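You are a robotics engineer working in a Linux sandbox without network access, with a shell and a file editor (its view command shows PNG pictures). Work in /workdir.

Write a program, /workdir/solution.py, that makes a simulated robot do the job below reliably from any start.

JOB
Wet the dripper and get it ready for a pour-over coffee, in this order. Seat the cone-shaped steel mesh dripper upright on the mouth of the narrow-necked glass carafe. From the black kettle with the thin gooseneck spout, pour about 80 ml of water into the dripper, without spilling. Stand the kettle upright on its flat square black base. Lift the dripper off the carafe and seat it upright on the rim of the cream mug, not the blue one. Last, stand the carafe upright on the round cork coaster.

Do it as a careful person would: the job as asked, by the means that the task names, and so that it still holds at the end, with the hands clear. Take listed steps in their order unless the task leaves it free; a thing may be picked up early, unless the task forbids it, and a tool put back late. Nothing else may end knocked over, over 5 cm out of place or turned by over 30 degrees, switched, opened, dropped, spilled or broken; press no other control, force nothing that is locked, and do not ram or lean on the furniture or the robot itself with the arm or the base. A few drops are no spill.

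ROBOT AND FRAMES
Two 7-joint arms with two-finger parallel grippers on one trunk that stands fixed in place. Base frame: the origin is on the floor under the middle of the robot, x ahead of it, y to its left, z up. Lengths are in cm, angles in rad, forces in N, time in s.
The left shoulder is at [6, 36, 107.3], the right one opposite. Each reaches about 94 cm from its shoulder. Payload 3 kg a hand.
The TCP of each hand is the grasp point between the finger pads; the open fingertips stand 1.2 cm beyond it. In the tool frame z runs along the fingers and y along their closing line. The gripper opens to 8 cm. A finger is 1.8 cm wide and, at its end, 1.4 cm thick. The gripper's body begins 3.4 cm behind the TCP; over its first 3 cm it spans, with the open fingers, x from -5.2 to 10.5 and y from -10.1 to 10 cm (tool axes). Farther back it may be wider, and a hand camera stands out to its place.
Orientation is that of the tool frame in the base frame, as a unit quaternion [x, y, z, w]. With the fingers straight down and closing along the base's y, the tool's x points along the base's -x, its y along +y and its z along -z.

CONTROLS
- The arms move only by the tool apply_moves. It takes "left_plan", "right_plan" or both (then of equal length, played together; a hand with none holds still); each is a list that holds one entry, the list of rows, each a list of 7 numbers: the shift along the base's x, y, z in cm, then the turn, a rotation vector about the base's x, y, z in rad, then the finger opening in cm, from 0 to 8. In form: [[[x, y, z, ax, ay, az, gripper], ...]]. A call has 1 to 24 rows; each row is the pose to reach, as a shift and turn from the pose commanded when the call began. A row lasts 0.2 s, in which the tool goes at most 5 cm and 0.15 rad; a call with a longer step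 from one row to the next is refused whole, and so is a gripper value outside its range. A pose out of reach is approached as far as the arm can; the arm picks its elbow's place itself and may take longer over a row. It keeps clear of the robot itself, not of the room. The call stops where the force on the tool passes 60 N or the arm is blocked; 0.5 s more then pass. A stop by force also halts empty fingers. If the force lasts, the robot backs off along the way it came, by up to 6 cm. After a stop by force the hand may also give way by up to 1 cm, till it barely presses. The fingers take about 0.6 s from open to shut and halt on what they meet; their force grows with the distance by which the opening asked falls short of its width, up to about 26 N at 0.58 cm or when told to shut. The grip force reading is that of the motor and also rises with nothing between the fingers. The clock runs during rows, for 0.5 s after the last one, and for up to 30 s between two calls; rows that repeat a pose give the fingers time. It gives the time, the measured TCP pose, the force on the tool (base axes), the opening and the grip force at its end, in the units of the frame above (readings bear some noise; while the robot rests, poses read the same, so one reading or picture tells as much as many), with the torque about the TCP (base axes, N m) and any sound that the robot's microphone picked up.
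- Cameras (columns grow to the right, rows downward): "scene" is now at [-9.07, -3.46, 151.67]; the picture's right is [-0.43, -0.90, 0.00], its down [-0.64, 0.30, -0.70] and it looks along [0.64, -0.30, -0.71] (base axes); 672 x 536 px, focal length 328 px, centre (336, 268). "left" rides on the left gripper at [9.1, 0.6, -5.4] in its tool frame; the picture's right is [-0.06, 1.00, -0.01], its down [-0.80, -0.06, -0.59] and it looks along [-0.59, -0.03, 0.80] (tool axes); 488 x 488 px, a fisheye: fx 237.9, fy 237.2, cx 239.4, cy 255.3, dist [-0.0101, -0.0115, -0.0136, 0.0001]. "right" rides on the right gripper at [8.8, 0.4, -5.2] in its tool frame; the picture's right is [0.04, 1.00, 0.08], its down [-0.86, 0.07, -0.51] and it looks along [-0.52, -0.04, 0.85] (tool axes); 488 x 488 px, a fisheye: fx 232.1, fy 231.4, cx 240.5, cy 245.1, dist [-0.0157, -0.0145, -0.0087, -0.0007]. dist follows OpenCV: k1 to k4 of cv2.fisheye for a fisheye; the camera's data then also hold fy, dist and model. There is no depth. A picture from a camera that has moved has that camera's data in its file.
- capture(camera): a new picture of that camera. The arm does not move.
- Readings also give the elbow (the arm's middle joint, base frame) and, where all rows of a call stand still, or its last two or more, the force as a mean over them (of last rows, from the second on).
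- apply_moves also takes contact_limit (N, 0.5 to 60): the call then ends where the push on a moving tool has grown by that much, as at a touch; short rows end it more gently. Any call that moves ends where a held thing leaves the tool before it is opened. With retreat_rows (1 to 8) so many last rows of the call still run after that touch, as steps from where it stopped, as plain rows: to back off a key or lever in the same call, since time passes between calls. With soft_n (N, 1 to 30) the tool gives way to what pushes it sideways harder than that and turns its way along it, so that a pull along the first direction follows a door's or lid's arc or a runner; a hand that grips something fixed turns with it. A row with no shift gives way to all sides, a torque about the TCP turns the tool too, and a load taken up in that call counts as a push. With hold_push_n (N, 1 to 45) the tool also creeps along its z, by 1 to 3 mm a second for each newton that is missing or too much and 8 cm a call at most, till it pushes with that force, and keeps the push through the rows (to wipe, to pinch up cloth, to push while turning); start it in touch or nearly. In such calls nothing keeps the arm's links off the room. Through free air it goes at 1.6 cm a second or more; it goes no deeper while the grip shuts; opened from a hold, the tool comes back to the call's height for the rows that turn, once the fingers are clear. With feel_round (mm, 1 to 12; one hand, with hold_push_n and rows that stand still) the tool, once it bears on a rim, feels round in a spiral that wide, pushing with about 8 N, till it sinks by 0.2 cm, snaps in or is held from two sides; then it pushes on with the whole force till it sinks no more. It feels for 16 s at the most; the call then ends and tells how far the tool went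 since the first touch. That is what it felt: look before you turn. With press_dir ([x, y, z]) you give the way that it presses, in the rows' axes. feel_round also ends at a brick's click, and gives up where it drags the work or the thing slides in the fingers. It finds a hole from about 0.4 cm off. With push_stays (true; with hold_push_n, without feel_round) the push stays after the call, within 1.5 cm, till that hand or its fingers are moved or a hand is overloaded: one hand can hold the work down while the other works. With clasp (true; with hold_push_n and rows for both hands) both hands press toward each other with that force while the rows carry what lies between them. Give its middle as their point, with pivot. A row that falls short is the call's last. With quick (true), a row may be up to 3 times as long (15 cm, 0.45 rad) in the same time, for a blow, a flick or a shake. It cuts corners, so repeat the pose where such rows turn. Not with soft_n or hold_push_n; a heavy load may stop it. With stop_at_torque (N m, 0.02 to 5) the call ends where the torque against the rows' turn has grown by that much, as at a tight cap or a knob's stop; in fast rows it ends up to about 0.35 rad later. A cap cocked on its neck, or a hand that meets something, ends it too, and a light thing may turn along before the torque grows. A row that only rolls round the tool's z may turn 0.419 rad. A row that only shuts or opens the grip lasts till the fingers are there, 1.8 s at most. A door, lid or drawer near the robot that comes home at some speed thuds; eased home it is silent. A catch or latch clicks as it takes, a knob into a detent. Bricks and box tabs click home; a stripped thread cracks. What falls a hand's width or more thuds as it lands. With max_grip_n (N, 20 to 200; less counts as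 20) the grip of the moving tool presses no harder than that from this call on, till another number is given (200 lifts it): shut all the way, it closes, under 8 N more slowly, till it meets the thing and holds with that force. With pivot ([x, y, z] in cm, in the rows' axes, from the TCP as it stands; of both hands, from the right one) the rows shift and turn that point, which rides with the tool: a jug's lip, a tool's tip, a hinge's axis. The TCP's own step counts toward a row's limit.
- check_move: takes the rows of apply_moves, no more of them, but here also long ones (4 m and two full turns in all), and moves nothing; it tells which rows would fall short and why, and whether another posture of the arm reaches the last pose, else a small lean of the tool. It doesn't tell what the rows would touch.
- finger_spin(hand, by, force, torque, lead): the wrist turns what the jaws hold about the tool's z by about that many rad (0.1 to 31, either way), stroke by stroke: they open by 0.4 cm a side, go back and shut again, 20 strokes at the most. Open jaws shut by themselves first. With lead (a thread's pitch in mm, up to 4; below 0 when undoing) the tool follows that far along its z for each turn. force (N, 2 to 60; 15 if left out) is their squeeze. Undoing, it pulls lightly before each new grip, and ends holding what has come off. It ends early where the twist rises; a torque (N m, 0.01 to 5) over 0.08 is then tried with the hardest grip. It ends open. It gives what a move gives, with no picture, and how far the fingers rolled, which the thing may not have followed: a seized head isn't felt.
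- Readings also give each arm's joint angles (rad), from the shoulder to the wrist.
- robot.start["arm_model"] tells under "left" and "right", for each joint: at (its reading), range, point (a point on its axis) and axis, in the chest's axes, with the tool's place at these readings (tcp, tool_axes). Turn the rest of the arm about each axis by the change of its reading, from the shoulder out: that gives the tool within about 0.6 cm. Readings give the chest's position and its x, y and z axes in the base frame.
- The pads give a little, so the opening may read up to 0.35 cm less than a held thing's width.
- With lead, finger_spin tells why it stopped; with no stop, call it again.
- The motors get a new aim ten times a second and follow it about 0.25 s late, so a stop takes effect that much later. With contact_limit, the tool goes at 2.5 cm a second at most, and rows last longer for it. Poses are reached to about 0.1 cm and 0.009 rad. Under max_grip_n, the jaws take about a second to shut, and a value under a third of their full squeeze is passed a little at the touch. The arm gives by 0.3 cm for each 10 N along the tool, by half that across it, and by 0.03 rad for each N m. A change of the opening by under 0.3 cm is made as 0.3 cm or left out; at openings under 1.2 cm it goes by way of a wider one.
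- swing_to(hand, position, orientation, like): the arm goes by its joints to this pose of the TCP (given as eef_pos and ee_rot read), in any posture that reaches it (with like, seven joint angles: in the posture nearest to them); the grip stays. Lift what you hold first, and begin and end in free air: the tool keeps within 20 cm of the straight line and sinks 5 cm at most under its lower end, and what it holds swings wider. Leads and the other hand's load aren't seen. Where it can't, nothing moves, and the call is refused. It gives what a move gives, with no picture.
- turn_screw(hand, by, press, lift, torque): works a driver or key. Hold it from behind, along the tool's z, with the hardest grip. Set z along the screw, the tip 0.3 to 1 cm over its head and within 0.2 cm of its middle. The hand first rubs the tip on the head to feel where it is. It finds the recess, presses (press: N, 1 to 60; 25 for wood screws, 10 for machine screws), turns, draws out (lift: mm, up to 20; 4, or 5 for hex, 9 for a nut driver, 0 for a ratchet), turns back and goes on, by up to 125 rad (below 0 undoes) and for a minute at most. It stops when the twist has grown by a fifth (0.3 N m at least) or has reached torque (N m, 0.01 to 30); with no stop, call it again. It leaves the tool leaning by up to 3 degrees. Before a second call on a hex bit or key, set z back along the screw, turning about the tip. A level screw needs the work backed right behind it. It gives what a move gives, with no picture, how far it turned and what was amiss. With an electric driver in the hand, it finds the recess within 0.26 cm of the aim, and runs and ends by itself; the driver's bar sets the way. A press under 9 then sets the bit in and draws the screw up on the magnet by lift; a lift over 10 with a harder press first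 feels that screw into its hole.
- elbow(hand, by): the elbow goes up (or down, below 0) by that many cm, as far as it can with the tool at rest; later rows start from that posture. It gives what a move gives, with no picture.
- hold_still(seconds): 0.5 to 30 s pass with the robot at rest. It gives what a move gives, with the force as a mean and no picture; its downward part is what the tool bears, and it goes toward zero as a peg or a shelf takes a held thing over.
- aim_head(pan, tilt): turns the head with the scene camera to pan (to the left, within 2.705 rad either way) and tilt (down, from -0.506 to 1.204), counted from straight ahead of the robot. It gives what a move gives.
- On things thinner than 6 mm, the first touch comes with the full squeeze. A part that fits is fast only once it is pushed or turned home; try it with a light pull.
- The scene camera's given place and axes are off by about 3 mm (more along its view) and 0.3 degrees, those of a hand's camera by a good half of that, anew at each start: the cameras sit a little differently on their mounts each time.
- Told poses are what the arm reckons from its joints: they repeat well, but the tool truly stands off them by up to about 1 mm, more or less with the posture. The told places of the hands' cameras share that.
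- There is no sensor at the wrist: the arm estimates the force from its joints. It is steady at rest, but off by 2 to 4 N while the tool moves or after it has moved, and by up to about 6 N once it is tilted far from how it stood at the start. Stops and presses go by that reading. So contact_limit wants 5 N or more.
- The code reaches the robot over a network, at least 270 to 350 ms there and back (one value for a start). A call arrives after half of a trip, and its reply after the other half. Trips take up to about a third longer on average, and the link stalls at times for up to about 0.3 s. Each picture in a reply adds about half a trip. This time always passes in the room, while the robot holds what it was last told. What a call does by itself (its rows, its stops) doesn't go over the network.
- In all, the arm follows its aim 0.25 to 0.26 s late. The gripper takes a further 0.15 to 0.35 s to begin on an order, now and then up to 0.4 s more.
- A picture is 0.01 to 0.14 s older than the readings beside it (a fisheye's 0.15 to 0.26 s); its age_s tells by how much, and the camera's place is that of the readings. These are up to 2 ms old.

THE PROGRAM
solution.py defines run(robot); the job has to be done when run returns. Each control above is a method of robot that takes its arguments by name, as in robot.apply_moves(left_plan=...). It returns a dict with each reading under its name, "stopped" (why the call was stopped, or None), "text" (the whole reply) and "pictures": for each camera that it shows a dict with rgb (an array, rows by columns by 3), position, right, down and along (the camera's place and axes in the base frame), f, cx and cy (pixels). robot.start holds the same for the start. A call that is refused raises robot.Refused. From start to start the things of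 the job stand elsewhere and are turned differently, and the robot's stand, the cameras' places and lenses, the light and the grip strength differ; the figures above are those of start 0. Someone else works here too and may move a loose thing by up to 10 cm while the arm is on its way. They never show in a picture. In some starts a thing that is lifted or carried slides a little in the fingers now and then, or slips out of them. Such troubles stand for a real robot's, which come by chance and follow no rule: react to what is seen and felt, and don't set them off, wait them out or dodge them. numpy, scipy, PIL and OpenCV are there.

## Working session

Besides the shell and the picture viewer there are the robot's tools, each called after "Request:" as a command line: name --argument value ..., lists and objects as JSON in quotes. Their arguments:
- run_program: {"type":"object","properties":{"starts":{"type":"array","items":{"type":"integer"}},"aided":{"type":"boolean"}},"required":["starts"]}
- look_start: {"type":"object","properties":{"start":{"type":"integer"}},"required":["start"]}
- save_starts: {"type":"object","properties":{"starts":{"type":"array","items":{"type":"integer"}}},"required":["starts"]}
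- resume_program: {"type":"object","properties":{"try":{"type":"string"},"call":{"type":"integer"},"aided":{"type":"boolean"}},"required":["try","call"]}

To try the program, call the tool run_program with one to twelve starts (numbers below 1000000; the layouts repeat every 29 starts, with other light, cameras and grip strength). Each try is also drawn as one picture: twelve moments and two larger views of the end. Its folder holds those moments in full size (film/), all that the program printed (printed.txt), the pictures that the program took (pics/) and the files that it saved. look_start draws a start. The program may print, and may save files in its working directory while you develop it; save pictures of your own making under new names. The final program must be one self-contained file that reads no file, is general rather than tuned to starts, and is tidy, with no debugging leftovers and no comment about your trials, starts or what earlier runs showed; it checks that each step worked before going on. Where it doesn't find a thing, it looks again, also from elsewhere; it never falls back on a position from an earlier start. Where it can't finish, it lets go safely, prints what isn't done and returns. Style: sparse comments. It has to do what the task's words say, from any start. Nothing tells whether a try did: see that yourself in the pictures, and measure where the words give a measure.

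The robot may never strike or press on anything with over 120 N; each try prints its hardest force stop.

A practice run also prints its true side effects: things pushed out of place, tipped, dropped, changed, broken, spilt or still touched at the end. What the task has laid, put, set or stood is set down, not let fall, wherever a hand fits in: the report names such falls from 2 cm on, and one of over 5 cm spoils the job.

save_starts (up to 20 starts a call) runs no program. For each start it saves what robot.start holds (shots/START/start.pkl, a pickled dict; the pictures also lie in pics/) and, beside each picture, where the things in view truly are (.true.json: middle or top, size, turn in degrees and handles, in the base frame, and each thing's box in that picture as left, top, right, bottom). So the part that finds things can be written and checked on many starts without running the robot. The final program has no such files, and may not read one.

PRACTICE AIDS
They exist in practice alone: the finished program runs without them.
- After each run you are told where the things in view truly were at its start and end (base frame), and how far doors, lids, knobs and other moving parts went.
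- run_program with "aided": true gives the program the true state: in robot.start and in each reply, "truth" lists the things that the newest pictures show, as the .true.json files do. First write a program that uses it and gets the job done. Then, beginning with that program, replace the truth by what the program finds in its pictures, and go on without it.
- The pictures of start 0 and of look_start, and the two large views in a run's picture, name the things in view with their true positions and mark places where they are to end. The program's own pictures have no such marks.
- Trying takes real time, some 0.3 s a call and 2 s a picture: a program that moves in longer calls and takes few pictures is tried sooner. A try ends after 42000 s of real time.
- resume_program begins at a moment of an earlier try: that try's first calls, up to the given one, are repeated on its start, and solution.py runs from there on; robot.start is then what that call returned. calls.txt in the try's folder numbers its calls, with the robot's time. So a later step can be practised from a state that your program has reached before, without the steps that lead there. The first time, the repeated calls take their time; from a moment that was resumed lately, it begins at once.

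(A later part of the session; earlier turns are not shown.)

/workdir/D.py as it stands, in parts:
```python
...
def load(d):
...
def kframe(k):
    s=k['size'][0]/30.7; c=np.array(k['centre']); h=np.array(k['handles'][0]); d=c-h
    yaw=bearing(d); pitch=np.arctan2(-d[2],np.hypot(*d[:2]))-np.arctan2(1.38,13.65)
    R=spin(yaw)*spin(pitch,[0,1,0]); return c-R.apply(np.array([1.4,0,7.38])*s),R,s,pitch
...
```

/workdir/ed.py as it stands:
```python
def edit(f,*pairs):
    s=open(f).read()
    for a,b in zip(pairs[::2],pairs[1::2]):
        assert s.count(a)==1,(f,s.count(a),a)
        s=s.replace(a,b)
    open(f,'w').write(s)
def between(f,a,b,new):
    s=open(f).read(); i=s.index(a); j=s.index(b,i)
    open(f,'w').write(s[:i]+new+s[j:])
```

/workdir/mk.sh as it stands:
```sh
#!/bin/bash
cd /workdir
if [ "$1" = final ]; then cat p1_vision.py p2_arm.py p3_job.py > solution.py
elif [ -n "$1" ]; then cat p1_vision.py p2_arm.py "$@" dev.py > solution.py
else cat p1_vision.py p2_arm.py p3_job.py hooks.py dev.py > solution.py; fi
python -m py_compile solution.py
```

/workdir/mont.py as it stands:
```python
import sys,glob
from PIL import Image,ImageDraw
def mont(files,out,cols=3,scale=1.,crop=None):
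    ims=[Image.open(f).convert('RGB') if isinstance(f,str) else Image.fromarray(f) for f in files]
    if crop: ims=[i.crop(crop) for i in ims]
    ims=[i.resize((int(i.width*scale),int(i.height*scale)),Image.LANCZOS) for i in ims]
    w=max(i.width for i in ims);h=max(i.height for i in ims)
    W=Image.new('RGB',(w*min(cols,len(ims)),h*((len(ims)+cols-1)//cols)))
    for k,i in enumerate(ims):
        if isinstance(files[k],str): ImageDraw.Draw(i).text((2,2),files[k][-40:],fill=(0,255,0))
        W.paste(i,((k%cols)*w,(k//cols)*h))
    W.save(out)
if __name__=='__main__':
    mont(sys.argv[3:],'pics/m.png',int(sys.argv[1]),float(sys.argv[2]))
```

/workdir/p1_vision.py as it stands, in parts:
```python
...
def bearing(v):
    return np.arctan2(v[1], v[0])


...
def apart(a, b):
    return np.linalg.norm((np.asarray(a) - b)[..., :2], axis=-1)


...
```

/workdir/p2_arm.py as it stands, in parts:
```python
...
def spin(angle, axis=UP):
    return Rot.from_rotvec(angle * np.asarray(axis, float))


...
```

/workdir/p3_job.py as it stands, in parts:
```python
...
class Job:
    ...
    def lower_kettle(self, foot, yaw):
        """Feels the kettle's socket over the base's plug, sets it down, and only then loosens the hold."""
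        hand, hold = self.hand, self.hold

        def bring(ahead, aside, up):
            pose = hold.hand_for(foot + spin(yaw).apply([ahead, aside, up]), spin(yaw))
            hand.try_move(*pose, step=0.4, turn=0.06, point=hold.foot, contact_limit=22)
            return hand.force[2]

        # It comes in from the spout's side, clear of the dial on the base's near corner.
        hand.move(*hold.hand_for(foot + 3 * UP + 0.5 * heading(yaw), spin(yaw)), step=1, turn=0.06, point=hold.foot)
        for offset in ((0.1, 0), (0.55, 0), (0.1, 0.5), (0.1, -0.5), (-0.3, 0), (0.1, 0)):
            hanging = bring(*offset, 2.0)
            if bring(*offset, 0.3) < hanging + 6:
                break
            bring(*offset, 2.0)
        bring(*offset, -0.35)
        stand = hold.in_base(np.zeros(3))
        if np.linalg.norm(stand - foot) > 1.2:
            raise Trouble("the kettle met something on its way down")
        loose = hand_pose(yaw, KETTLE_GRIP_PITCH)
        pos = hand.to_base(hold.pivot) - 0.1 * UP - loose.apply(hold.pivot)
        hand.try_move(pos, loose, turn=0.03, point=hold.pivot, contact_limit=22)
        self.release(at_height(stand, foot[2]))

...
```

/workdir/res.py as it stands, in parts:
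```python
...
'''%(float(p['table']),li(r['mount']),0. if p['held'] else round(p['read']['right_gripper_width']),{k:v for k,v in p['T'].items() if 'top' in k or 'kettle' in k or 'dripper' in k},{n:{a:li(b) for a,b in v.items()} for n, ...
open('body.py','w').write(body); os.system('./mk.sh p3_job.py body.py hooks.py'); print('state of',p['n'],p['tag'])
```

Request:
run_program --starts '[218,219,220,221,222,223,224,225,226,227,228,229]'

```text
start 218: the program ran to its end; ended at 431 s after 276 calls; force stops 0; side effects: none; picture: runs/024_start218/film.png
truly, at the start (base frame, cm): mesh coffee dripper middle [44.2, -11.5, 76.8], turned -113.0 degrees; carafe mouth top [44.8, -41.9, 89.9], turned -99.0 degrees; gooseneck kettle middle [49.3, -68.0, 80.3], turned -150.0 degrees; kettle base top [70.8, -72.7, 75.8], turned -97.0 degrees; cream mug rim top [46.1, -28.8, 82.5], turned -39.0 degrees; glass carafe middle [44.8, -41.9, 81.6], turned -99.0 degrees; coaster top [36.3, -32.5, 73.9], turned 172.0 degrees; press lever middle [63.5, -21.8, 97.2], turned to -0.0 degrees (shut 0.0, open 110.0); press piston middle [67.5, -16.0, 89.9], slid to -0.0 (shut -0.1, open 8.3); brew cylinder middle [67.3, -16.3, 88.7], turned -124.0 degrees; filter basket middle [66.9, -13.8, 84.6], turned 107.0 degrees; kettle lid middle [48.1, -68.7, 88.4], turned -150.0 degrees; mug middle [45.5, -30.5, 77.9], turned -109.0 degrees; lever espresso press middle [65.0, -19.7, 86.6], turned -125.0 degrees; mug middle [64.7, 4.4, 77.9], turned -137.0 degrees; cut glass bowl middle [66.6, -15.9, 77.1], turned -97.0 degrees
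truly, at the end (base frame, cm): mesh coffee dripper middle [46.0, -27.3, 86.0], turned 87.0 degrees; carafe mouth top [36.3, -32.6, 90.4], turned -128.0 degrees; gooseneck kettle middle [72.4, -73.2, 82.7], turned 165.0 degrees; cream mug rim top [46.0, -28.8, 82.5], turned -39.0 degrees; glass carafe middle [36.3, -32.6, 82.2], turned -128.0 degrees; coaster top [36.4, -32.5, 73.9], turned 172.0 degrees; press lever middle [63.5, -21.8, 97.2], turned to -0.0 degrees (shut 0.0, open 110.0); mug middle [45.5, -30.5, 77.9], turned -109.0 degrees
truly, parts that move: press lever turns from 0 (shut) to 110 (open) degrees: -0 at the start, -0 to -0 on the way, -0 at the end; press piston slides from -1 (shut) to 83 (open) mm: -0 at the start, -0 to -0 on the way, -0 at the end; mill crank turns from 0 (shut) to 360 (open) degrees: -0 at the start, -0 to -0 on the way, -0 at the end; kitchen scale tare button slides from 0 (shut) to 2 (open) mm: -0 at the start, -0 to -0 on the way, -0 at the end; case lid turns from 0 (shut) to 105 (open) degrees: -0 at the start, -0 to -0 on the way, -0 at the end; zip slider slides from 0 (shut) to 225 (open) mm: 0 at the start, 0 to 0 on the way, 0 at the end; kettle switch turns from 0 (shut) to 14 (open) degrees: 0 at the start, 0 to 0 on the way, 0 at the end; temperature dial turns from 0 (shut) to 240 (open) degrees: 180 at the start, 180 to 180 on the way, 180 at the end
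Poured about 73 ml.
Done.

start 219: the program ran to its end; ended at 432 s after 281 calls; force stops 0; side effects: none; picture: runs/024_start219/film.png
truly, at the start (base frame, cm): mesh coffee dripper middle [42.5, 9.8, 78.4], turned 2.0 degrees; carafe mouth top [51.2, -40.9, 91.8], turned -107.0 degrees; gooseneck kettle middle [58.4, -66.3, 82.0], turned -143.0 degrees; kettle base top [81.1, -69.9, 77.3], turned -92.0 degrees; cream mug rim top [55.1, -26.1, 84.3], turned -13.0 degrees; glass carafe middle [51.2, -40.9, 83.4], turned -107.0 degrees; coaster top [40.4, -18.7, 75.4], turned -172.0 degrees; mug middle [55.3, -28.0, 79.6], turned -83.0 degrees; coaster middle [40.4, -18.7, 75.1], turned -172.0 degrees; press lever middle [69.0, -18.3, 99.4], turned to -0.0 degrees (shut 0.0, open 110.0); coffee tamper middle [45.2, -58.1, 77.3], turned -92.0 degrees; long spoon middle [44.1, -50.5, 75.4], turned -52.0 degrees; tamping mat middle [43.6, -56.7, 74.9], turned -102.0 degrees; coffee leveller middle [42.0, -63.1, 77.1], turned -92.0 degrees; kettle lid middle [57.3, -67.1, 90.3], turned -143.0 degrees; cream pot lid middle [64.8, -45.0, 78.6], turned -84.0 degrees
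truly, at the end (base frame, cm): mesh coffee dripper middle [55.5, -24.6, 87.9], turned 79.0 degrees; carafe mouth top [40.3, -18.7, 92.4], turned -127.0 degrees; gooseneck kettle middle [82.4, -70.0, 84.5], turned 171.0 degrees; kettle base top [81.1, -69.9, 77.3], turned -92.0 degrees; cream mug rim top [55.1, -26.1, 84.3], turned -13.0 degrees; glass carafe middle [40.3, -18.7, 84.0], turned -127.0 degrees; press lever middle [69.0, -18.3, 99.4], turned to -0.0 degrees (shut 0.0, open 110.0)
truly, parts that move: press lever turns from 0 (shut) to 110 (open) degrees: -0 at the start, -0 to -0 on the way, -0 at the end; press piston slides from -1 (shut) to 86 (open) mm: -0 at the start, -0 to -0 on the way, -0 at the end; mill crank turns from 0 (shut) to 360 (open) degrees: -0 at the start, -0 to -0 on the way, -0 at the end; zip slider slides from 0 (shut) to 232 (open) mm: 0 at the start, 0 to 0 on the way, 0 at the end; temperature dial turns from 0 (shut) to 240 (open) degrees: 180 at the start, 180 to 180 on the way, 180 at the end; kettle switch turns from 0 (shut) to 14 (open) degrees: 0 at the start, 0 to 0 on the way, 0 at the end; kitchen scale tare button slides from 0 (shut) to 2 (open) mm: -0 at the start, -0 to -0 on the way, -0 at the end; grinder knob turns from 0 (shut) to 60 (open) degrees: 0 at the start, 0 to 0 on the way, 0 at the end
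Poured about 78 ml.
Done.

start 220: the program ran to its end; ended at 414 s after 282 calls; force stops 0; side effects: none; picture: runs/024_start220/film.png
truly, at the start (base frame, cm): mesh coffee dripper middle [41.0, 6.8, 78.7], turned -53.0 degrees; carafe mouth top [55.4, -32.2, 92.2], turned -86.0 degrees; gooseneck kettle middle [64.5, -59.4, 82.3], turned -136.0 degrees; kettle base top [87.7, -58.6, 77.7], turned -84.0 degrees; cream mug rim top [55.3, -19.1, 84.7], turned -27.0 degrees; glass carafe middle [55.4, -32.2, 83.7], turned -86.0 degrees; coaster top [41.7, -19.5, 75.8], turned -106.0 degrees; press lever middle [68.8, -9.1, 99.8], turned to -0.0 degrees (shut 0.0, open 110.0); press piston middle [71.4, -2.4, 92.3], slid to -0.0 (shut -0.1, open 8.6); brew cylinder middle [71.3, -2.7, 91.0], turned -111.0 degrees; mug middle [55.1, -20.9, 79.9], turned -97.0 degrees; coaster middle [41.7, -19.5, 75.5], turned -106.0 degrees; filter basket middle [70.3, -0.3, 86.8], turned 120.0 degrees; lever espresso press middle [69.8, -6.7, 88.9], turned -112.0 degrees; cut glass bowl middle [70.5, -2.5, 79.2], turned -84.0 degrees; kettle lid middle [63.5, -60.4, 90.7], turned -136.0 degrees
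truly, at the end (base frame, cm): mesh coffee dripper middle [55.9, -17.6, 88.3], turned 64.0 degrees; carafe mouth top [41.8, -19.5, 92.8], turned -117.0 degrees; gooseneck kettle middle [89.0, -58.5, 84.8], turned -180.0 degrees; cream mug rim top [55.3, -19.1, 84.7], turned -27.0 degrees; glass carafe middle [41.8, -19.5, 84.3], turned -117.0 degrees
truly, parts that move: press lever turns from 0 (shut) to 110 (open) degrees: -0 at the start, -0 to -0 on the way, -0 at the end; press piston slides from -1 (shut) to 86 (open) mm: -0 at the start, -0 to -0 on the way, -0 at the end; mill crank turns from 0 (shut) to 360 (open) degrees: -0 at the start, -0 to -0 on the way, -0 at the end; zip slider slides from 0 (shut) to 232 (open) mm: 0 at the start, 0 to 0 on the way, 0 at the end; temperature dial turns from 0 (shut) to 240 (open) degrees: 180 at the start, 180 to 180 on the way, 180 at the end; grinder knob turns from 0 (shut) to 60 (open) degrees: 0 at the start, 0 to 0 on the way, 0 at the end; kitchen scale tare button slides from 0 (shut) to 2 (open) mm: -0 at the start, -0 to -0 on the way, -0 at the end; kettle switch turns from 0 (shut) to 14 (open) degrees: 0 at the start, 0 to 0 on the way, 0 at the end
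Poured about 73 ml.
Done.

start 221: the program ran to its end; ended at 422 s after 277 calls; force stops 0; side effects: none; picture: runs/024_start221/film.png
truly, at the start (base frame, cm): mesh coffee dripper middle [38.5, 4.0, 80.5], turned 33.0 degrees; carafe mouth top [48.5, -36.3, 94.2], turned -76.0 degrees; gooseneck kettle middle [56.0, -62.0, 84.2], turned -142.0 degrees; kettle base top [78.6, -65.1, 79.4], turned -91.0 degrees; cream mug rim top [47.7, -20.4, 86.5], turned -15.0 degrees; glass carafe middle [48.5, -36.3, 85.6], turned -76.0 degrees; coaster top [37.0, -21.2, 77.5], turned -172.0 degrees; press lever middle [66.1, -12.8, 101.9], turned to -0.0 degrees (shut 0.0, open 110.0); press piston middle [69.7, -6.3, 94.3], slid to -0.0 (shut -0.1, open 8.7); brew cylinder middle [69.5, -6.7, 92.9], turned -119.0 degrees; filter basket middle [68.8, -4.1, 88.7], turned 112.0 degrees; kettle lid middle [54.9, -62.9, 92.6], turned -142.0 degrees; lever espresso press middle [67.4, -10.5, 90.8], turned -120.0 degrees; mug middle [47.8, -22.2, 81.7], turned -85.0 degrees
truly, at the end (base frame, cm): mesh coffee dripper middle [47.6, -18.8, 90.2], turned 88.0 degrees; carafe mouth top [36.8, -21.3, 94.8], turned -86.0 degrees; gooseneck kettle middle [80.2, -65.6, 86.7], turned 172.0 degrees; kettle base top [78.6, -65.1, 79.4], turned -91.0 degrees; cream mug rim top [47.7, -20.4, 86.5], turned -15.0 degrees; glass carafe middle [36.8, -21.3, 86.2], turned -86.0 degrees; coaster top [37.0, -21.2, 77.5], turned -172.0 degrees; press lever middle [66.1, -12.8, 101.9], turned to -0.0 degrees (shut 0.0, open 110.0); coffee tamper middle [42.1, -53.6, 79.4], turned -91.0 degrees; mug middle [47.8, -22.2, 81.7], turned -85.0 degrees; long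 spoon middle [40.8, -45.6, 77.6], turned -51.0 degrees; cream pot lid middle [61.9, -35.7, 80.8], turned -110.0 degrees; tamping mat middle [40.4, -51.9, 77.0], turned -102.0 degrees; coffee leveller middle [38.8, -58.3, 79.1], turned -91.0 degrees
truly, parts that move: press lever turns from 0 (shut) to 110 (open) degrees: -0 at the start, -0 to -0 on the way, -0 at the end; press piston slides from -1 (shut) to 87 (open) mm: -0 at the start, -0 to -0 on the way, -0 at the end; mill crank turns from 0 (shut) to 360 (open) degrees: -0 at the start, -0 to -0 on the way, -0 at the end; zip slider slides from 0 (shut) to 236 (open) mm: 0 at the start, 0 to 0 on the way, 0 at the end; temperature dial turns from 0 (shut) to 240 (open) degrees: 180 at the start, 180 to 180 on the way, 180 at the end; kettle switch turns from 0 (shut) to 14 (open) degrees: 0 at the start, 0 to 0 on the way, 0 at the end; grinder knob turns from 0 (shut) to 60 (open) degrees: 0 at the start, 0 to 0 on the way, 0 at the end
Poured about 80 ml.
Done.

start 222: the program ran to its end; ended at 420 s after 274 calls; force stops 0; side effects: none; picture: runs/024_start222/film.png
truly, at the start (base frame, cm): mesh coffee dripper middle [45.3, 0.6, 76.5], turned -142.0 degrees; carafe mouth top [55.2, -38.7, 89.6], turned -71.0 degrees; gooseneck kettle middle [63.2, -63.5, 80.0], turned -147.0 degrees; kettle base top [84.9, -65.2, 75.5], turned -89.0 degrees; cream mug rim top [54.5, -23.6, 82.3], turned -14.0 degrees; glass carafe middle [55.2, -38.7, 81.4], turned -71.0 degrees; coaster top [44.2, -21.4, 73.6], turned -168.0 degrees; kettle lid middle [62.0, -64.2, 88.1], turned -147.0 degrees; coffee leveller middle [46.6, -59.9, 75.3], turned -89.0 degrees; coffee tamper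 middle [49.4, -55.2, 75.6], turned -89.0 degrees; tamping mat middle [47.9, -53.9, 73.2], turned -100.0 degrees; long spoon middle [48.1, -48.0, 73.7], turned -49.0 degrees; press lever middle [71.2, -15.6, 97.0], turned to -0.0 degrees (shut 0.0, open 110.0); used tissue middle [42.7, -69.1, 73.9], its own corners [[49.3, -69.5, 73.4], [42.6, -64.4, 73.9], [36.3, -68.5, 73.1], [42.7, -73.5, 74.3]], 70% lying open
truly, at the end (base frame, cm): mesh coffee dripper middle [53.6, -22.2, 85.8], turned 121.0 degrees; carafe mouth top [44.0, -21.6, 90.2], turned -101.0 degrees; gooseneck kettle middle [86.5, -65.5, 82.5], turned 175.0 degrees; cream mug rim top [54.5, -23.6, 82.3], turned -14.0 degrees; glass carafe middle [44.0, -21.6, 82.0], turned -101.0 degrees; coaster top [44.2, -21.4, 73.6], turned -168.0 degrees; press lever middle [71.2, -15.6, 97.0], turned to -0.0 degrees (shut 0.0, open 110.0)
truly, parts that move: press lever turns from 0 (shut) to 110 (open) degrees: -0 at the start, -0 to -0 on the way, -0 at the end; press piston slides from -1 (shut) to 84 (open) mm: -0 at the start, -0 to -0 on the way, -0 at the end; mill crank turns from 0 (shut) to 360 (open) degrees: -0 at the start, -0 to -0 on the way, -0 at the end; zip slider slides from 0 (shut) to 226 (open) mm: 0 at the start, 0 to 0 on the way, 0 at the end; temperature dial turns from 0 (shut) to 240 (open) degrees: 180 at the start, 180 to 180 on the way, 180 at the end; case lid turns from 0 (shut) to 105 (open) degrees: -0 at the start, -0 to -0 on the way, -0 at the end; grinder knob turns from 0 (shut) to 60 (open) degrees: 0 at the start, 0 to 0 on the way, 0 at the end; kettle switch turns from 0 (shut) to 14 (open) degrees: 0 at the start, 0 to 0 on the way, 0 at the end
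Poured about 81 ml.
Done.

start 223: the program ran to its end; ended at 430 s after 266 calls; force stops 0; side effects: none; picture: runs/024_start223/film.png
truly, at the start (base frame, cm): mesh coffee dripper middle [42.9, 7.9, 80.9], turned -132.0 degrees; carafe mouth top [49.3, -42.6, 94.6], turned -79.0 degrees; gooseneck kettle middle [56.2, -69.9, 84.5], turned -164.0 degrees; kettle base top [77.4, -74.3, 79.8], turned -96.0 degrees; cream mug rim top [53.0, -28.8, 86.9], turned -16.0 degrees; glass carafe middle [49.3, -42.6, 86.0], turned -79.0 degrees; coaster top [37.6, -29.8, 77.9], turned -4.0 degrees; press lever middle [69.2, -20.8, 102.4], turned to -0.0 degrees (shut 0.0, open 110.0); press piston middle [73.3, -14.7, 94.7], slid to -0.0 (shut -0.1, open 8.8); brew cylinder middle [73.1, -15.0, 93.4], turned -124.0 degrees; filter basket middle [72.6, -12.4, 89.1], turned 108.0 degrees; lever espresso press middle [70.7, -18.6, 91.2], turned -124.0 degrees; kettle lid middle [54.8, -70.3, 93.1], turned -164.0 degrees; mug middle [70.2, 6.8, 82.1], turned -136.0 degrees
truly, at the end (base frame, cm): mesh coffee dripper middle [52.3, -27.4, 90.6], turned 111.0 degrees; carafe mouth top [37.5, -29.7, 95.3], turned -79.0 degrees; gooseneck kettle middle [78.8, -74.8, 87.1], turned 167.0 degrees; kettle base top [77.4, -74.3, 79.8], turned -96.0 degrees; cream mug rim top [53.0, -28.8, 86.9], turned -16.0 degrees; glass carafe middle [37.5, -29.7, 86.6], turned -79.0 degrees; coaster top [37.6, -29.8, 77.9], turned -4.0 degrees; press lever middle [69.2, -20.8, 102.4], turned to -0.0 degrees (shut 0.0, open 110.0); mug middle [53.2, -30.7, 82.1], turned -86.0 degrees; cream pot lid middle [57.7, -49.5, 81.1], turned -110.0 degrees; coaster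 middle [37.6, -29.8, 77.5], turned -4.0 degrees
truly, parts that move: press lever turns from 0 (shut) to 110 (open) degrees: -0 at the start, -0 to -0 on the way, -0 at the end; press piston slides from -1 (shut) to 88 (open) mm: -0 at the start, -0 to -0 on the way, -0 at the end; temperature dial turns from 0 (shut) to 240 (open) degrees: 180 at the start, 180 to 180 on the way, 180 at the end; zip slider slides from 0 (shut) to 237 (open) mm: 0 at the start, 0 to 0 on the way, 0 at the end; kettle switch turns from 0 (shut) to 14 (open) degrees: 0 at the start, 0 to 0 on the way, 0 at the end; kitchen scale tare button slides from 0 (shut) to 2 (open) mm: -0 at the start, -0 to -0 on the way, -0 at the end; grinder knob turns from 0 (shut) to 60 (open) degrees: 0 at the start, 0 to 0 on the way, 0 at the end; case lid turns from 0 (shut) to 105 (open) degrees: -0 at the start, -0 to -0 on the way, -0 at the end
Poured about 79 ml.
Done.

start 224: the program ran to its end; ended at 445 s after 290 calls; force stops 0; side effects: none; picture: runs/024_start224/film.png
truly, at the start (base frame, cm): mesh coffee dripper middle [44.8, -5.0, 75.7], turned -101.0 degrees; carafe mouth top [52.8, -31.9, 88.8], turned -86.0 degrees; gooseneck kettle middle [62.7, -57.2, 79.2], turned -134.0 degrees; kettle base top [85.3, -56.9, 74.7], turned -84.0 degrees; cream mug rim top [50.5, -19.1, 81.5], turned -14.0 degrees; glass carafe middle [52.8, -31.9, 80.6], turned -86.0 degrees; coaster top [40.2, -25.5, 72.8], turned -84.0 degrees; press lever middle [66.7, -7.3, 96.2], turned to -0.0 degrees (shut 0.0, open 110.0); press piston middle [69.2, -0.6, 88.9], slid to -0.0 (shut -0.1, open 8.4); brew cylinder middle [69.1, -1.0, 87.6], turned -110.0 degrees; filter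 basket middle [68.1, 1.3, 83.6], turned 121.0 degrees; lever espresso press middle [67.7, -4.9, 85.6], turned -111.0 degrees; kettle lid middle [61.7, -58.2, 87.3], turned -134.0 degrees; cut glass bowl middle [67.7, -4.9, 76.0], turned -95.0 degrees; coffee leveller middle [46.6, -55.6, 74.3], turned -84.0 degrees; coffee tamper middle [49.1, -50.9, 74.6], turned -84.0 degrees
truly, at the end (base frame, cm): mesh coffee dripper middle [49.3, -18.0, 85.0], turned 136.0 degrees; carafe mouth top [40.0, -25.4, 89.4], turned -116.0 degrees; gooseneck kettle middle [86.5, -56.9, 81.6], turned -180.0 degrees; cream mug rim top [50.5, -19.1, 81.5], turned -14.0 degrees; glass carafe middle [40.0, -25.4, 81.1], turned -116.0 degrees; coaster top [40.2, -25.5, 72.8], turned -84.0 degrees
truly, parts that move: press lever turns from 0 (shut) to 110 (open) degrees: -0 at the start, -0 to -0 on the way, -0 at the end; press piston slides from -1 (shut) to 84 (open) mm: -0 at the start, -0 to -0 on the way, -0 at the end; mill crank turns from 0 (shut) to 360 (open) degrees: -0 at the start, -0 to -0 on the way, -0 at the end; zip slider slides from 0 (shut) to 226 (open) mm: 0 at the start, 0 to 0 on the way, 0 at the end; grinder knob turns from 0 (shut) to 60 (open) degrees: 0 at the start, 0 to 0 on the way, 0 at the end; temperature dial turns from 0 (shut) to 240 (open) degrees: 180 at the start, 180 to 180 on the way, 180 at the end; kettle switch turns from 0 (shut) to 14 (open) degrees: 0 at the start, 0 to 0 on the way, 0 at the end; case lid turns from 0 (shut) to 105 (open) degrees: -0 at the start, -0 to -0 on the way, -0 at the end
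Trying to seat the dripper on the carafe: the dripper is no longer where it was.
Poured about 78 ml.
Done.

start 225: the program ran to its end; ended at 413 s after 269 calls; force stops 0; side effects: none; picture: runs/024_start225/film.png
truly, at the start (base frame, cm): mesh coffee dripper middle [38.7, 1.3, 77.7], turned -136.0 degrees; carafe mouth top [48.7, -33.3, 91.1], turned -81.0 degrees; gooseneck kettle middle [52.9, -60.3, 81.3], turned -145.0 degrees; kettle base top [76.0, -62.9, 76.6], turned -92.0 degrees; cream mug rim top [47.0, -18.3, 83.6], turned -17.0 degrees; glass carafe middle [48.7, -33.3, 82.6], turned -81.0 degrees; coaster top [36.8, -23.7, 74.7], turned 170.0 degrees; press lever middle [64.6, -11.2, 98.7], turned to -0.0 degrees (shut 0.0, open 110.0); press piston middle [68.2, -4.9, 91.2], slid to -0.0 (shut -0.1, open 8.6); brew cylinder middle [68.0, -5.3, 89.9], turned -120.0 degrees; filter basket middle [67.4, -2.8, 85.7], turned 112.0 degrees; lever espresso press middle [65.9, -9.0, 87.8], turned -121.0 degrees; kettle lid middle [51.8, -61.1, 89.6], turned -145.0 degrees; cut glass bowl middle [67.3, -4.9, 78.0], turned -92.0 degrees; mug middle [47.1, -20.2, 78.9], turned -87.0 degrees; coffee tamper middle [40.3, -51.4, 76.6], turned -92.0 degrees
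truly, at the end (base frame, cm): mesh coffee dripper middle [46.3, -17.0, 87.2], turned 114.0 degrees; carafe mouth top [36.7, -23.6, 91.7], turned -101.0 degrees; gooseneck kettle middle [77.1, -63.0, 83.8], turned 174.0 degrees; kettle base top [76.0, -62.9, 76.6], turned -92.0 degrees; cream mug rim top [47.0, -18.3, 83.6], turned -17.0 degrees; glass carafe middle [36.7, -23.6, 83.2], turned -101.0 degrees; coaster top [36.8, -23.7, 74.7], turned 171.0 degrees; press lever middle [64.6, -11.2, 98.7], turned to -0.0 degrees (shut 0.0, open 110.0); cream pot lid middle [56.6, -41.4, 77.9], turned -71.0 degrees
truly, parts that move: press lever turns from 0 (shut) to 110 (open) degrees: -0 at the start, -0 to -0 on the way, -0 at the end; press piston slides from -1 (shut) to 86 (open) mm: -0 at the start, -0 to -0 on the way, -0 at the end; grinder knob turns from 0 (shut) to 60 (open) degrees: 0 at the start, 0 to 0 on the way, 0 at the end; mill crank turns from 0 (shut) to 360 (open) degrees: -0 at the start, -0 to -0 on the way, -0 at the end; zip slider slides from 0 (shut) to 232 (open) mm: 0 at the start, 0 to 0 on the way, 0 at the end; case lid turns from 0 (shut) to 105 (open) degrees: -0 at the start, -0 to -0 on the way, -0 at the end; kettle switch turns from 0 (shut) to 14 (open) degrees: 0 at the start, 0 to 0 on the way, 0 at the end; temperature dial turns from 0 (shut) to 240 (open) degrees: 180 at the start, 177.2 to 180 on the way, 177.2 at the end
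Poured about 82 ml.
Done.

start 226: the program ran to its end; ended at 422 s after 269 calls; force stops 0; side effects: none; picture: runs/024_start226/film.png
truly, at the start (base frame, cm): mesh coffee dripper middle [42.8, 10.2, 80.8], turned -180.0 degrees; carafe mouth top [40.5, -27.8, 94.5], turned 112.0 degrees; gooseneck kettle middle [60.0, -61.4, 84.5], turned -146.0 degrees; kettle base top [82.1, -61.8, 79.7], turned -88.0 degrees; cream mug rim top [50.9, -19.1, 86.8], turned -5.0 degrees; glass carafe middle [40.5, -27.8, 85.9], turned 112.0 degrees; coaster top [37.2, -12.9, 77.8], turned 142.0 degrees; press lever middle [66.4, -10.2, 102.2], turned to -0.0 degrees (shut 0.0, open 110.0); coaster middle [37.2, -12.9, 77.5], turned 142.0 degrees; mug middle [51.4, -20.9, 82.0], turned -75.0 degrees; press piston middle [69.6, -3.5, 94.6], slid to -0.0 (shut -0.1, open 8.8); kettle lid middle [58.8, -62.2, 92.9], turned -146.0 degrees; brew cylinder middle [69.4, -3.9, 93.3], turned -115.0 degrees; coffee tamper middle [44.9, -52.9, 79.6], turned -88.0 degrees; coffee leveller middle [41.9, -57.2, 79.3], turned -88.0 degrees; tamping mat middle [43.1, -50.9, 77.3], turned -98.0 degrees
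truly, at the end (base frame, cm): mesh coffee dripper middle [50.0, -17.8, 90.5], turned 129.0 degrees; carafe mouth top [37.2, -12.9, 95.1], turned 113.0 degrees; gooseneck kettle middle [83.3, -62.0, 87.0], turned 176.0 degrees; cream mug rim top [50.9, -19.1, 86.8], turned -5.0 degrees; glass carafe middle [37.2, -12.9, 86.5], turned 113.0 degrees; coaster top [37.2, -12.9, 77.8], turned 142.0 degrees; press lever middle [66.4, -10.2, 102.2], turned to -0.0 degrees (shut 0.0, open 110.0); coffee tamper middle [44.9, -52.9, 79.6], turned -88.0 degrees; long spoon middle [43.7, -43.7, 77.8], turned -52.0 degrees; cream pot lid middle [60.3, -33.3, 81.1], turned -84.0 degrees; tamping mat middle [43.1, -50.9, 77.3], turned -98.0 degrees; coffee leveller middle [41.9, -57.2, 79.3], turned -88.0 degrees; mug middle [51.4, -20.9, 82.0], turned -75.0 degrees
truly, parts that move: press lever turns from 0 (shut) to 110 (open) degrees: -0 at the start, -0 to -0 on the way, -0 at the end; press piston slides from -1 (shut) to 88 (open) mm: -0 at the start, -0 to -0 on the way, -0 at the end; mill crank turns from 0 (shut) to 360 (open) degrees: -0 at the start, -0 to -0 on the way, -0 at the end; zip slider slides from 0 (shut) to 236 (open) mm: 0 at the start, 0 to 0 on the way, 0 at the end; temperature dial turns from 0 (shut) to 240 (open) degrees: 180 at the start, 180 to 180 on the way, 180 at the end; kettle switch turns from 0 (shut) to 14 (open) degrees: 0 at the start, 0 to 0 on the way, 0 at the end; grinder knob turns from 0 (shut) to 60 (open) degrees: 0 at the start, 0 to 0 on the way, 0 at the end; kitchen scale tare button slides from 0 (shut) to 2 (open) mm: -0 at the start, -0 to -0 on the way, -0 at the end
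Poured about 78 ml.
Done.

start 227: the program ran to its end; ended at 436 s after 277 calls; force stops 0; side effects: none; picture: runs/024_start227/film.png
truly, at the start (base frame, cm): mesh coffee dripper middle [44.9, -2.8, 80.0], turned -2.0 degrees; carafe mouth top [49.4, -43.7, 93.8], turned -102.0 degrees; gooseneck kettle middle [53.2, -71.8, 83.7], turned -152.0 degrees; kettle base top [76.1, -75.6, 78.9], turned -96.0 degrees; cream mug rim top [49.5, -29.9, 86.1], turned -29.0 degrees; glass carafe middle [49.4, -43.7, 85.1], turned -102.0 degrees; coaster top [45.7, -17.3, 77.0], turned -45.0 degrees; mug middle [49.2, -31.8, 81.2], turned -99.0 degrees; coffee tamper middle [40.3, -60.7, 79.1], turned -96.0 degrees; long spoon middle [39.8, -53.2, 77.0], turned -56.0 degrees; kettle lid middle [51.9, -72.5, 92.2], turned -152.0 degrees; coaster middle [45.7, -17.3, 76.7], turned -45.0 degrees; tamping mat middle [39.0, -59.1, 76.5], turned -107.0 degrees; cream pot lid middle [59.0, -54.4, 80.3], turned -92.0 degrees; press lever middle [69.5, -18.6, 101.5], turned to -0.0 degrees (shut 0.0, open 110.0); coffee leveller middle [36.9, -65.0, 78.6], turned -96.0 degrees
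truly, at the end (base frame, cm): mesh coffee dripper middle [49.8, -28.3, 89.7], turned 74.0 degrees; carafe mouth top [45.7, -17.2, 94.4], turned -172.0 degrees; gooseneck kettle middle [77.4, -76.1, 86.2], turned 166.0 degrees; kettle base top [76.1, -75.6, 78.9], turned -96.0 degrees; cream mug rim top [49.5, -29.9, 86.1], turned -29.0 degrees; glass carafe middle [45.7, -17.2, 85.7], turned -172.0 degrees; coaster top [45.7, -17.3, 77.0], turned -45.0 degrees; press lever middle [69.5, -18.6, 101.5], turned to -0.0 degrees (shut 0.0, open 110.0); mug middle [49.2, -31.8, 81.2], turned -99.0 degrees
truly, parts that move: press lever turns from 0 (shut) to 110 (open) degrees: -0 at the start, -0 to -0 on the way, -0 at the end; press piston slides from -1 (shut) to 88 (open) mm: -0 at the start, -0 to -0 on the way, -0 at the end; mill crank turns from 0 (shut) to 360 (open) degrees: -0 at the start, -0 to -0 on the way, -0 at the end; zip slider slides from 0 (shut) to 237 (open) mm: 0 at the start, 0 to 0 on the way, 0 at the end; temperature dial turns from 0 (shut) to 240 (open) degrees: 180 at the start, 180 to 180 on the way, 180 at the end; kettle switch turns from 0 (shut) to 14 (open) degrees: 0 at the start, 0 to 0 on the way, 0 at the end; grinder knob turns from 0 (shut) to 60 (open) degrees: 0 at the start, 0 to 0 on the way, 0 at the end
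Trying to seat the dripper on the carafe: the dripper is no longer where it was.
Poured about 78 ml.
Done.

start 228: the program ran to its end; ended at 400 s after 269 calls; force stops 0; side effects: none; picture: runs/024_start228/film.png
truly, at the start (base frame, cm): mesh coffee dripper middle [50.7, 4.8, 78.0], turned 84.0 degrees; carafe mouth top [52.2, -42.7, 91.4], turned -102.0 degrees; gooseneck kettle middle [58.3, -70.9, 81.5], turned -155.0 degrees; kettle base top [80.2, -74.4, 76.9], turned -95.0 degrees; cream mug rim top [41.8, -22.7, 83.9], turned 60.0 degrees; glass carafe middle [52.2, -42.7, 82.9], turned -102.0 degrees; coaster top [41.3, -34.5, 75.0], turned 175.0 degrees; press lever middle [72.1, -20.2, 99.0], turned to -0.0 degrees (shut 0.0, open 110.0); coaster middle [41.3, -34.5, 74.7], turned 175.0 degrees; press piston middle [76.4, -14.4, 91.5], slid to -0.0 (shut -0.1, open 8.6); mug middle [43.6, -23.0, 79.1], turned -10.0 degrees; brew cylinder middle [76.2, -14.7, 90.2], turned -126.0 degrees; coffee tamper middle [45.0, -60.6, 77.0], turned -95.0 degrees; long spoon middle [44.2, -53.0, 75.0], turned -55.0 degrees; tamping mat middle [43.4, -59.2, 74.5], turned -105.0 degrees; kettle lid middle [57.0, -71.6, 89.9], turned -155.0 degrees
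truly, at the end (base frame, cm): mesh coffee dripper middle [42.4, -21.2, 87.5], turned 66.0 degrees; carafe mouth top [41.3, -34.6, 92.0], turned -92.0 degrees; gooseneck kettle middle [81.7, -74.8, 84.0], turned 168.0 degrees; kettle base top [80.2, -74.4, 76.9], turned -95.0 degrees; cream mug rim top [41.8, -22.7, 83.9], turned 60.0 degrees; glass carafe middle [41.3, -34.6, 83.5], turned -92.0 degrees; coaster top [41.3, -34.5, 75.0], turned 175.0 degrees; press lever middle [72.1, -20.2, 99.0], turned to -0.0 degrees (shut 0.0, open 110.0); mug middle [43.6, -23.0, 79.1], turned -10.0 degrees
truly, parts that move: press lever turns from 0 (shut) to 110 (open) degrees: -0 at the start, -0 to -0 on the way, -0 at the end; press piston slides from -1 (shut) to 86 (open) mm: -0 at the start, -0 to -0 on the way, -0 at the end; mill crank turns from 0 (shut) to 360 (open) degrees: -0 at the start, -0 to -0 on the way, -0 at the end; kitchen scale tare button slides from 0 (shut) to 2 (open) mm: -0 at the start, -0 to -0 on the way, -0 at the end; zip slider slides from 0 (shut) to 232 (open) mm: 0 at the start, 0 to 0 on the way, 0 at the end; temperature dial turns from 0 (shut) to 240 (open) degrees: 180 at the start, 180 to 180 on the way, 180 at the end; kettle switch turns from 0 (shut) to 14 (open) degrees: 0 at the start, 0 to 0 on the way, 0 at the end; grinder knob turns from 0 (shut) to 60 (open) degrees: 0 at the start, 0 to 0 on the way, 0 at the end
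Poured about 74 ml.
Done.

start 229: the program ran to its end; ended at 408 s after 270 calls; force stops 0; side effects: none; picture: runs/024_start229/film.png
truly, at the start (base frame, cm): mesh coffee dripper middle [37.9, 6.2, 77.2], turned 74.0 degrees; carafe mouth top [50.1, -28.5, 90.4], turned -77.0 degrees; gooseneck kettle middle [57.3, -54.3, 80.7], turned -136.0 degrees; kettle base top [79.9, -56.1, 76.2], turned -87.0 degrees; cream mug rim top [46.0, -9.7, 83.0], turned -114.0 degrees; glass carafe middle [50.1, -28.5, 82.1], turned -77.0 degrees; coaster top [37.3, -21.3, 74.3], turned -101.0 degrees; press lever middle [64.4, -6.9, 97.7], turned to -0.0 degrees (shut 0.0, open 110.0); press piston middle [67.5, -0.5, 90.4], slid to -0.0 (shut -0.1, open 8.4); brew cylinder middle [67.3, -0.8, 89.1], turned -115.0 degrees; filter basket middle [66.5, 1.5, 85.1], turned 116.0 degrees; kettle lid middle [56.3, -55.2, 88.8], turned -136.0 degrees; mug middle [44.2, -9.6, 78.4], turned 176.0 degrees; lever espresso press middle [65.6, -4.6, 87.1], turned -116.0 degrees; coffee leveller middle [41.4, -51.9, 76.0], turned -87.0 degrees; coffee tamper middle [44.0, -47.2, 76.2], turned -87.0 degrees
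truly, at the end (base frame, cm): mesh coffee dripper middle [45.9, -8.1, 86.5], turned 89.0 degrees; carafe mouth top [37.3, -21.3, 90.9], turned -77.0 degrees; gooseneck kettle middle [81.1, -56.2, 83.2], turned 180.0 degrees; cream mug rim top [46.0, -9.7, 83.0], turned -114.0 degrees; glass carafe middle [37.3, -21.3, 82.7], turned -77.0 degrees; coaster top [37.3, -21.3, 74.3], turned -101.0 degrees
truly, parts that move: press lever turns from 0 (shut) to 110 (open) degrees: -0 at the start, -0 to -0 on the way, -0 at the end; press piston slides from -1 (shut) to 84 (open) mm: -0 at the start, -0 to -0 on the way, -0 at the end; grinder knob turns from 0 (shut) to 60 (open) degrees: 0 at the start, 0 to 0 on the way, 0 at the end; zip slider slides from 0 (shut) to 226 (open) mm: 0 at the start, 0 to 0 on the way, 0 at the end; kettle switch turns from 0 (shut) to 14 (open) degrees: 0 at the start, 0 to 0 on the way, 0 at the end; temperature dial turns from 0 (shut) to 240 (open) degrees: 180 at the start, 180 to 180 on the way, 180 at the end; case lid turns from 0 (shut) to 105 (open) degrees: -0 at the start, -0 to -0 on the way, -0 at the end
Poured about 81 ml.
Done.
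```

```bash
cd /workdir; cat t27.py; cat > t43.py <<'E'
from D import *
rows=[]
for d in sorted(glob.glob('runs/021_*')+glob.glob('runs/023_*')):
    L=pickle.load(open(d+'/log.pkl','rb')); T=L[-1]['T']
    b=np.array(T['kettle base_top']['top']); f,R,s,_=kframe(T['gooseneck kettle'])
    dial=[v for k,v in T.items() if 'dial' in k]
    Y=spin(bearing(R.apply([1,0,0]))).inv()
    c=np.array(dial[0]['centre']) if dial else np.full(3,np.nan)
    rows.append(Y.apply(f-b))
    print(d[14:],'end',Y.apply(f-b),'dial',Y.apply(c-b),'ang %.0f'%np.degrees(bearing(Y.apply(c-b))),'base-frame ang %.0f'%np.degrees(bearing(c-b)),'gap %.2f'%(apart(c,f)/s), dial and dial[0]['size'])
print(np.mean(rows,0),np.std(rows,0))
E
python t43.py
```

```text
from D import *
for d in sorted(glob.glob('runs/01[456]_*')):
    L=pickle.load(open(d+'/log.pkl','rb')); T=L[-1]['T']
    if 'temperature dial' not in T: continue
    b=np.array(T['kettle base_top']['top']); dl=np.array(T['temperature dial']['centre']); k=true_top(T,'kettle'); s=T['gooseneck kettle']['size'][0]/30.7
    if apart(k,b)>3: continue
    u=unit((dl-b)*[1,1,0])
    print(d[5:],'s %.2f'%s,'dial r %.2f'%(apart(dl,b)/s),'az %.0f'%np.degrees(bearing(u)),'base yaw',T.get('kettle base',{}).get('yaw'),'off',(k-b)[:2],'toward %.2f'%((k-b)@u),'gap %.2f'%(apart(k,dl)-T['gooseneck kettle']['size'][1]/2),T['temperature dial']['now'],T['gooseneck kettle']['tilt'])Traceback (most recent call last):
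  File "/workdir/t43.py", line 10, in <module>
    print(d[14:],'end',Y.apply(f-b),'dial',Y.apply(c-b),'ang %.0f'%np.degrees(bearing(Y.apply(c-b))),'base-frame ang %.0f'%np.degrees(bearing(c-b)),'gap %.2f'%(apart(c,f)/s), dial and dial[0]['size'])
                                                                                                                                                                                        ~~~~~~~^^^^^^^^
KeyError: 'size'
```

```bash
cd /workdir && sed -i "s/, dial and dial\[0\]\['size'\])/)/" t43.py && python t43.py; python t27.py | awk '{print}' | sed 's/  */ /g' | sort -k14 | cut -c1-130 | head -40
```

```text
122 end [-0.02 -0.18 -0.07] dial [-8.34 -3.27  0.6 ] ang -159 base-frame ang -164 gap 9.14
124 end [-0.09 -0.07 -0.05] dial [-8.03 -3.85  0.6 ] ang -154 base-frame ang -165 gap 9.21
140 end [-0.25 -0.12 -0.  ] dial [-8.28 -3.96  0.7 ] ang -154 base-frame ang -169 gap 8.99
144 end [ 0.03 -0.18  0.03] dial [-7.88 -3.84  0.6 ] ang -154 base-frame ang -163 gap 9.22
145 end [-0.21 -0.05  0.02] dial [-8.55 -3.48  0.7 ] ang -158 base-frame ang -160 gap 9.02
146 end [-0.09 -0.18 -0.06] dial [-8.39 -2.79  0.6 ] ang -162 base-frame ang -158 gap 9.08
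147 end [ 0.21 -0.19 -0.09] dial [-8.17 -2.96  0.6 ] ang -160 base-frame ang -157 gap 9.32
148 end [-0.31 -0.1  -0.08] dial [-8.4 -3.7  0.6] ang -156 base-frame ang -156 gap 8.98
204 end [ 0.2  -0.26 -0.06] dial [-8.32 -2.98  0.6 ] ang -160 base-frame ang -158 gap 9.35
207 end [ 0.31  0.03 -0.07] dial [-8.04 -4.01  0.6 ] ang -153 base-frame ang -168 gap 9.55
210 end [-0.13  0.09 -0.02] dial [-8.22 -3.04  0.6 ] ang -160 base-frame ang -159 gap 9.12
211 end [ 0.3  -0.04 -0.04] dial [-8.11 -3.66  0.6 ] ang -156 base-frame ang -165 gap 9.60
212 end [ 0.18 -0.13 -0.02] dial [-8.04 -3.58  0.6 ] ang -156 base-frame ang -159 gap 9.37
213 end [-0.21  0.15  0.02] dial [-8.57 -2.99  0.7 ] ang -161 base-frame ang -163 gap 9.05
214 end [ 0.18 -0.07  0.03] dial [-8.23 -3.09  0.6 ] ang -159 base-frame ang -161 gap 9.46
215 end [ 0.07 -0.05 -0.02] dial [-8.32 -2.98  0.6 ] ang -160 base-frame ang -158 gap 9.34
216 end [ 0.1   0.07 -0.08] dial [-8.36 -3.55  0.6 ] ang -157 base-frame ang -163 gap 9.32
217 end [ 0.19 -0.02 -0.08] dial [-8.45 -3.58  0.6 ] ang -157 base-frame ang -156 gap 9.34
[ 0.03 -0.07 -0.03] [0.19 0.11 0.04]
016_start126 s 0.99 dial r 9.30 az -164 base yaw -119.0 off [-0.28 -0. ] toward 0.27 gap 1.36 180.0 0
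016_start116 s 1.00 dial r 9.24 az -160 base yaw -115.0 off [-0.1 -0.05] toward 0.11 gap 1.48 180.0 0
016_start120 s 0.97 dial r 9.25 az -168 base yaw -124.0 off [-0.31 -0.13] toward 0.33 gap 1.21 180.0 0
014_start100 s 0.99 dial r 9.20 az -163 base yaw -119.0 off [-0.27 -0.16] toward 0.31 gap 1.22 180.0 0
016_start118 s 0.95 dial r 9.23 az -158 base yaw -113.0 off [-0.23 -0.17] toward 0.27 gap 1.22 180.0 0
015_start101 s 1.00 dial r 9.18 az -156 base yaw -112.0 off [ 0. -0.02] toward 0.01 gap 1.52 180.0 0
015_start113 s 0.94 dial r 9.24 az -160 base yaw -115.0 off [-0.12 0. ] toward 0.12 gap 1.37 180.0 0
016_start123 s 0.95 dial r 9.25 az -159 base yaw -114.0 off [-0.13 0. ] toward 0.12 gap 1.38 180.0 0
016_start119 s 0.99 dial r 9.30 az -156 base yaw -112.0 off [ 0.02 -0.1 ] toward 0.02 gap 1.61 180.0 0
016_start121 s 0.95 dial r 9.25 az -159 base yaw -114.0 off [-0.33 0.02] toward 0.30 gap 1.20 180.0 0
016_start117 s 0.96 dial r 9.23 az -158 base yaw -113.0 off [-0.14 0.03] toward 0.12 gap 1.37 180.0 0
015_start109 s 0.97 dial r 9.20 az -164 base yaw -120.0 off [-0.05 0.04] toward 0.04 gap 1.44 180.0 0
014_start111 s 0.99 dial r 9.27 az -169 base yaw -124.0 off [-0.35 0.04] toward 0.33 gap 1.25 180.0 0
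016_start125 s 0.95 dial r 9.25 az -159 base yaw -114.0 off [0.17 0.05] toward -0.17 gap 1.68 180.0 0
014_start110 s 0.99 dial r 9.23 az -160 base yaw -116.0 off [-0.29 0.05] toward 0.25 gap 1.29 180.0 0
014_start106 s 0.94 dial r 9.27 az -161 base yaw -117.0 off [0.08 0.14] toward -0.12 gap 1.63 180.0 0
015_start102 s 0.94 dial r 9.19 az -169 base yaw -124.0 off [-0.07 0.14] toward 0.05 gap 1.35 180.0 0
014_start103 s 0.97 dial r 9.23 az -164 base yaw -119.0 off [ 0.16 -0.16] toward -0.11 gap 1.62 180.0 0
015_start112 s 0.97 dial r 9.20 az -167 base yaw -123.0 off [ 0.18 -0.09] toward -0.15 gap 1.63 180.0 0
015_start115 s 0.94 dial r 9.28 az -163 base yaw -119.0 off [ 0.19 -0.12] toward -0.15 gap 1.67 180.0 0
016_start122 s 0.97 dial r 9.23 az -164 base yaw -119.0 off [-0.26 0.19] toward 0.19 gap 1.32 192.3 0
016_start124 s 0.95 dial r 9.23 az -165 base yaw -121.0 off [-0.22 0.21] toward 0.16 gap 1.30 180.3 0
016_start107 s 0.99 dial r 9.14 az -169 base yaw -124.0 off [ 0.34 -0.21] toward -0.29 gap 1.78 180.0 0
014_start104 s 0.97 dial r 9.23 az -156 base yaw -112.0 off [-0.16 0.37] toward -0.01 gap 1.52 180.0 0
014_start105 s 0.99 dial r 9.30 az -164 base yaw -119.0 off [ 0.43 -0.06] toward -0.39 gap 2.02 180.0 0
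015_start114 s 0.97 dial r 9.27 az -165 base yaw -121.0 off [ 0.45 -0.13] toward -0.40 gap 1.95 180.0 0
```

```bash
cd /workdir && python - <<'E'
from ed import *
edit('p3_job.py',"for offset in ((0.1, 0), (0.55, 0), (0.1, 0.5), (0.1, -0.5), (-0.3, 0), (0.1, 0)):","for offset in ((0.2, 0.1), (-0.15, 0.1), (0.6, 0.1), (0.2, 0.55), (0.2, -0.35), (0.2, 0.1)):")
E
cat res.py; python - <<'E'
import pickle
for s in (207,211):
    L=pickle.load(open(f'/workdir/runs/023_start{s}/log.pkl','rb')); print(s,[p['n'] for p in L if p['tag']=='put_kettle'])
E
```

```text
"""python res.py RUN_DIR PIC_N 'code' : builds solution.py that restores the Job's state of that picture and runs code"""
import sys,pickle,os,numpy as np
L=pickle.load(open(sys.argv[1]+'/log.pkl','rb')); p=[p for p in L if p['n']<=int(sys.argv[2])][-1]; r=[q for q in L if q['cam']=='right' and q['n']<=p['n']][-1]
li=lambda x:np.asarray(x).tolist() if not isinstance(x,str) else x
body='''

def run(robot):
    job=Job(robot); job.table=%r; job.hand.mount=np.array(%r); job.hand.opening=%r; REC.T.update(%r)
    for n,v in %r.items():
        t=Thing(n,v['top'],v['radius'],1); t.height,t.yaw=v['height'],v['yaw']; job.things[n]=t
    held=%r
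    if held:
        h=job.hold=Hold(job.hand,job.things[%r],pivot=np.array(held[3])); h.first=np.array(held[0]),Rot.from_quat(held[1]); h.reset()
    %s
'''%(float(p['table']),li(r['mount']),0. if p['held'] else round(p['read']['right_gripper_width']),{k:v for k,v in p['T'].items() if 'top' in k or 'kettle' in k or 'dripper' in k},{n:{a:li(b) for a,b in v.items()} for n,v in p['things'].items()},p['held'] and [li(x) for x in p['held']],sys.argv[4] if len(sys.argv)>4 else 'kettle',sys.argv[3])
open('body.py','w').write(body); os.system('./mk.sh p3_job.py body.py hooks.py'); print('state of',p['n'],p['tag'])
207 [193]
211 [192]
```

```bash
cd /workdir && python res.py runs/023_start211 192 'base=job.things["base"]; yaw=bearing(base.top-job.hand.shoulder)+rad(15); job.lower_kettle(base.top+0.45*heading(yaw),yaw); print([(n,np.round(r["right_eef_pos"],1).tolist(),r["right_wrist_force"]) for n,r in REC.calls]); print(job.kettle_on_base())'
```

```text
state of 192 put_kettle
```

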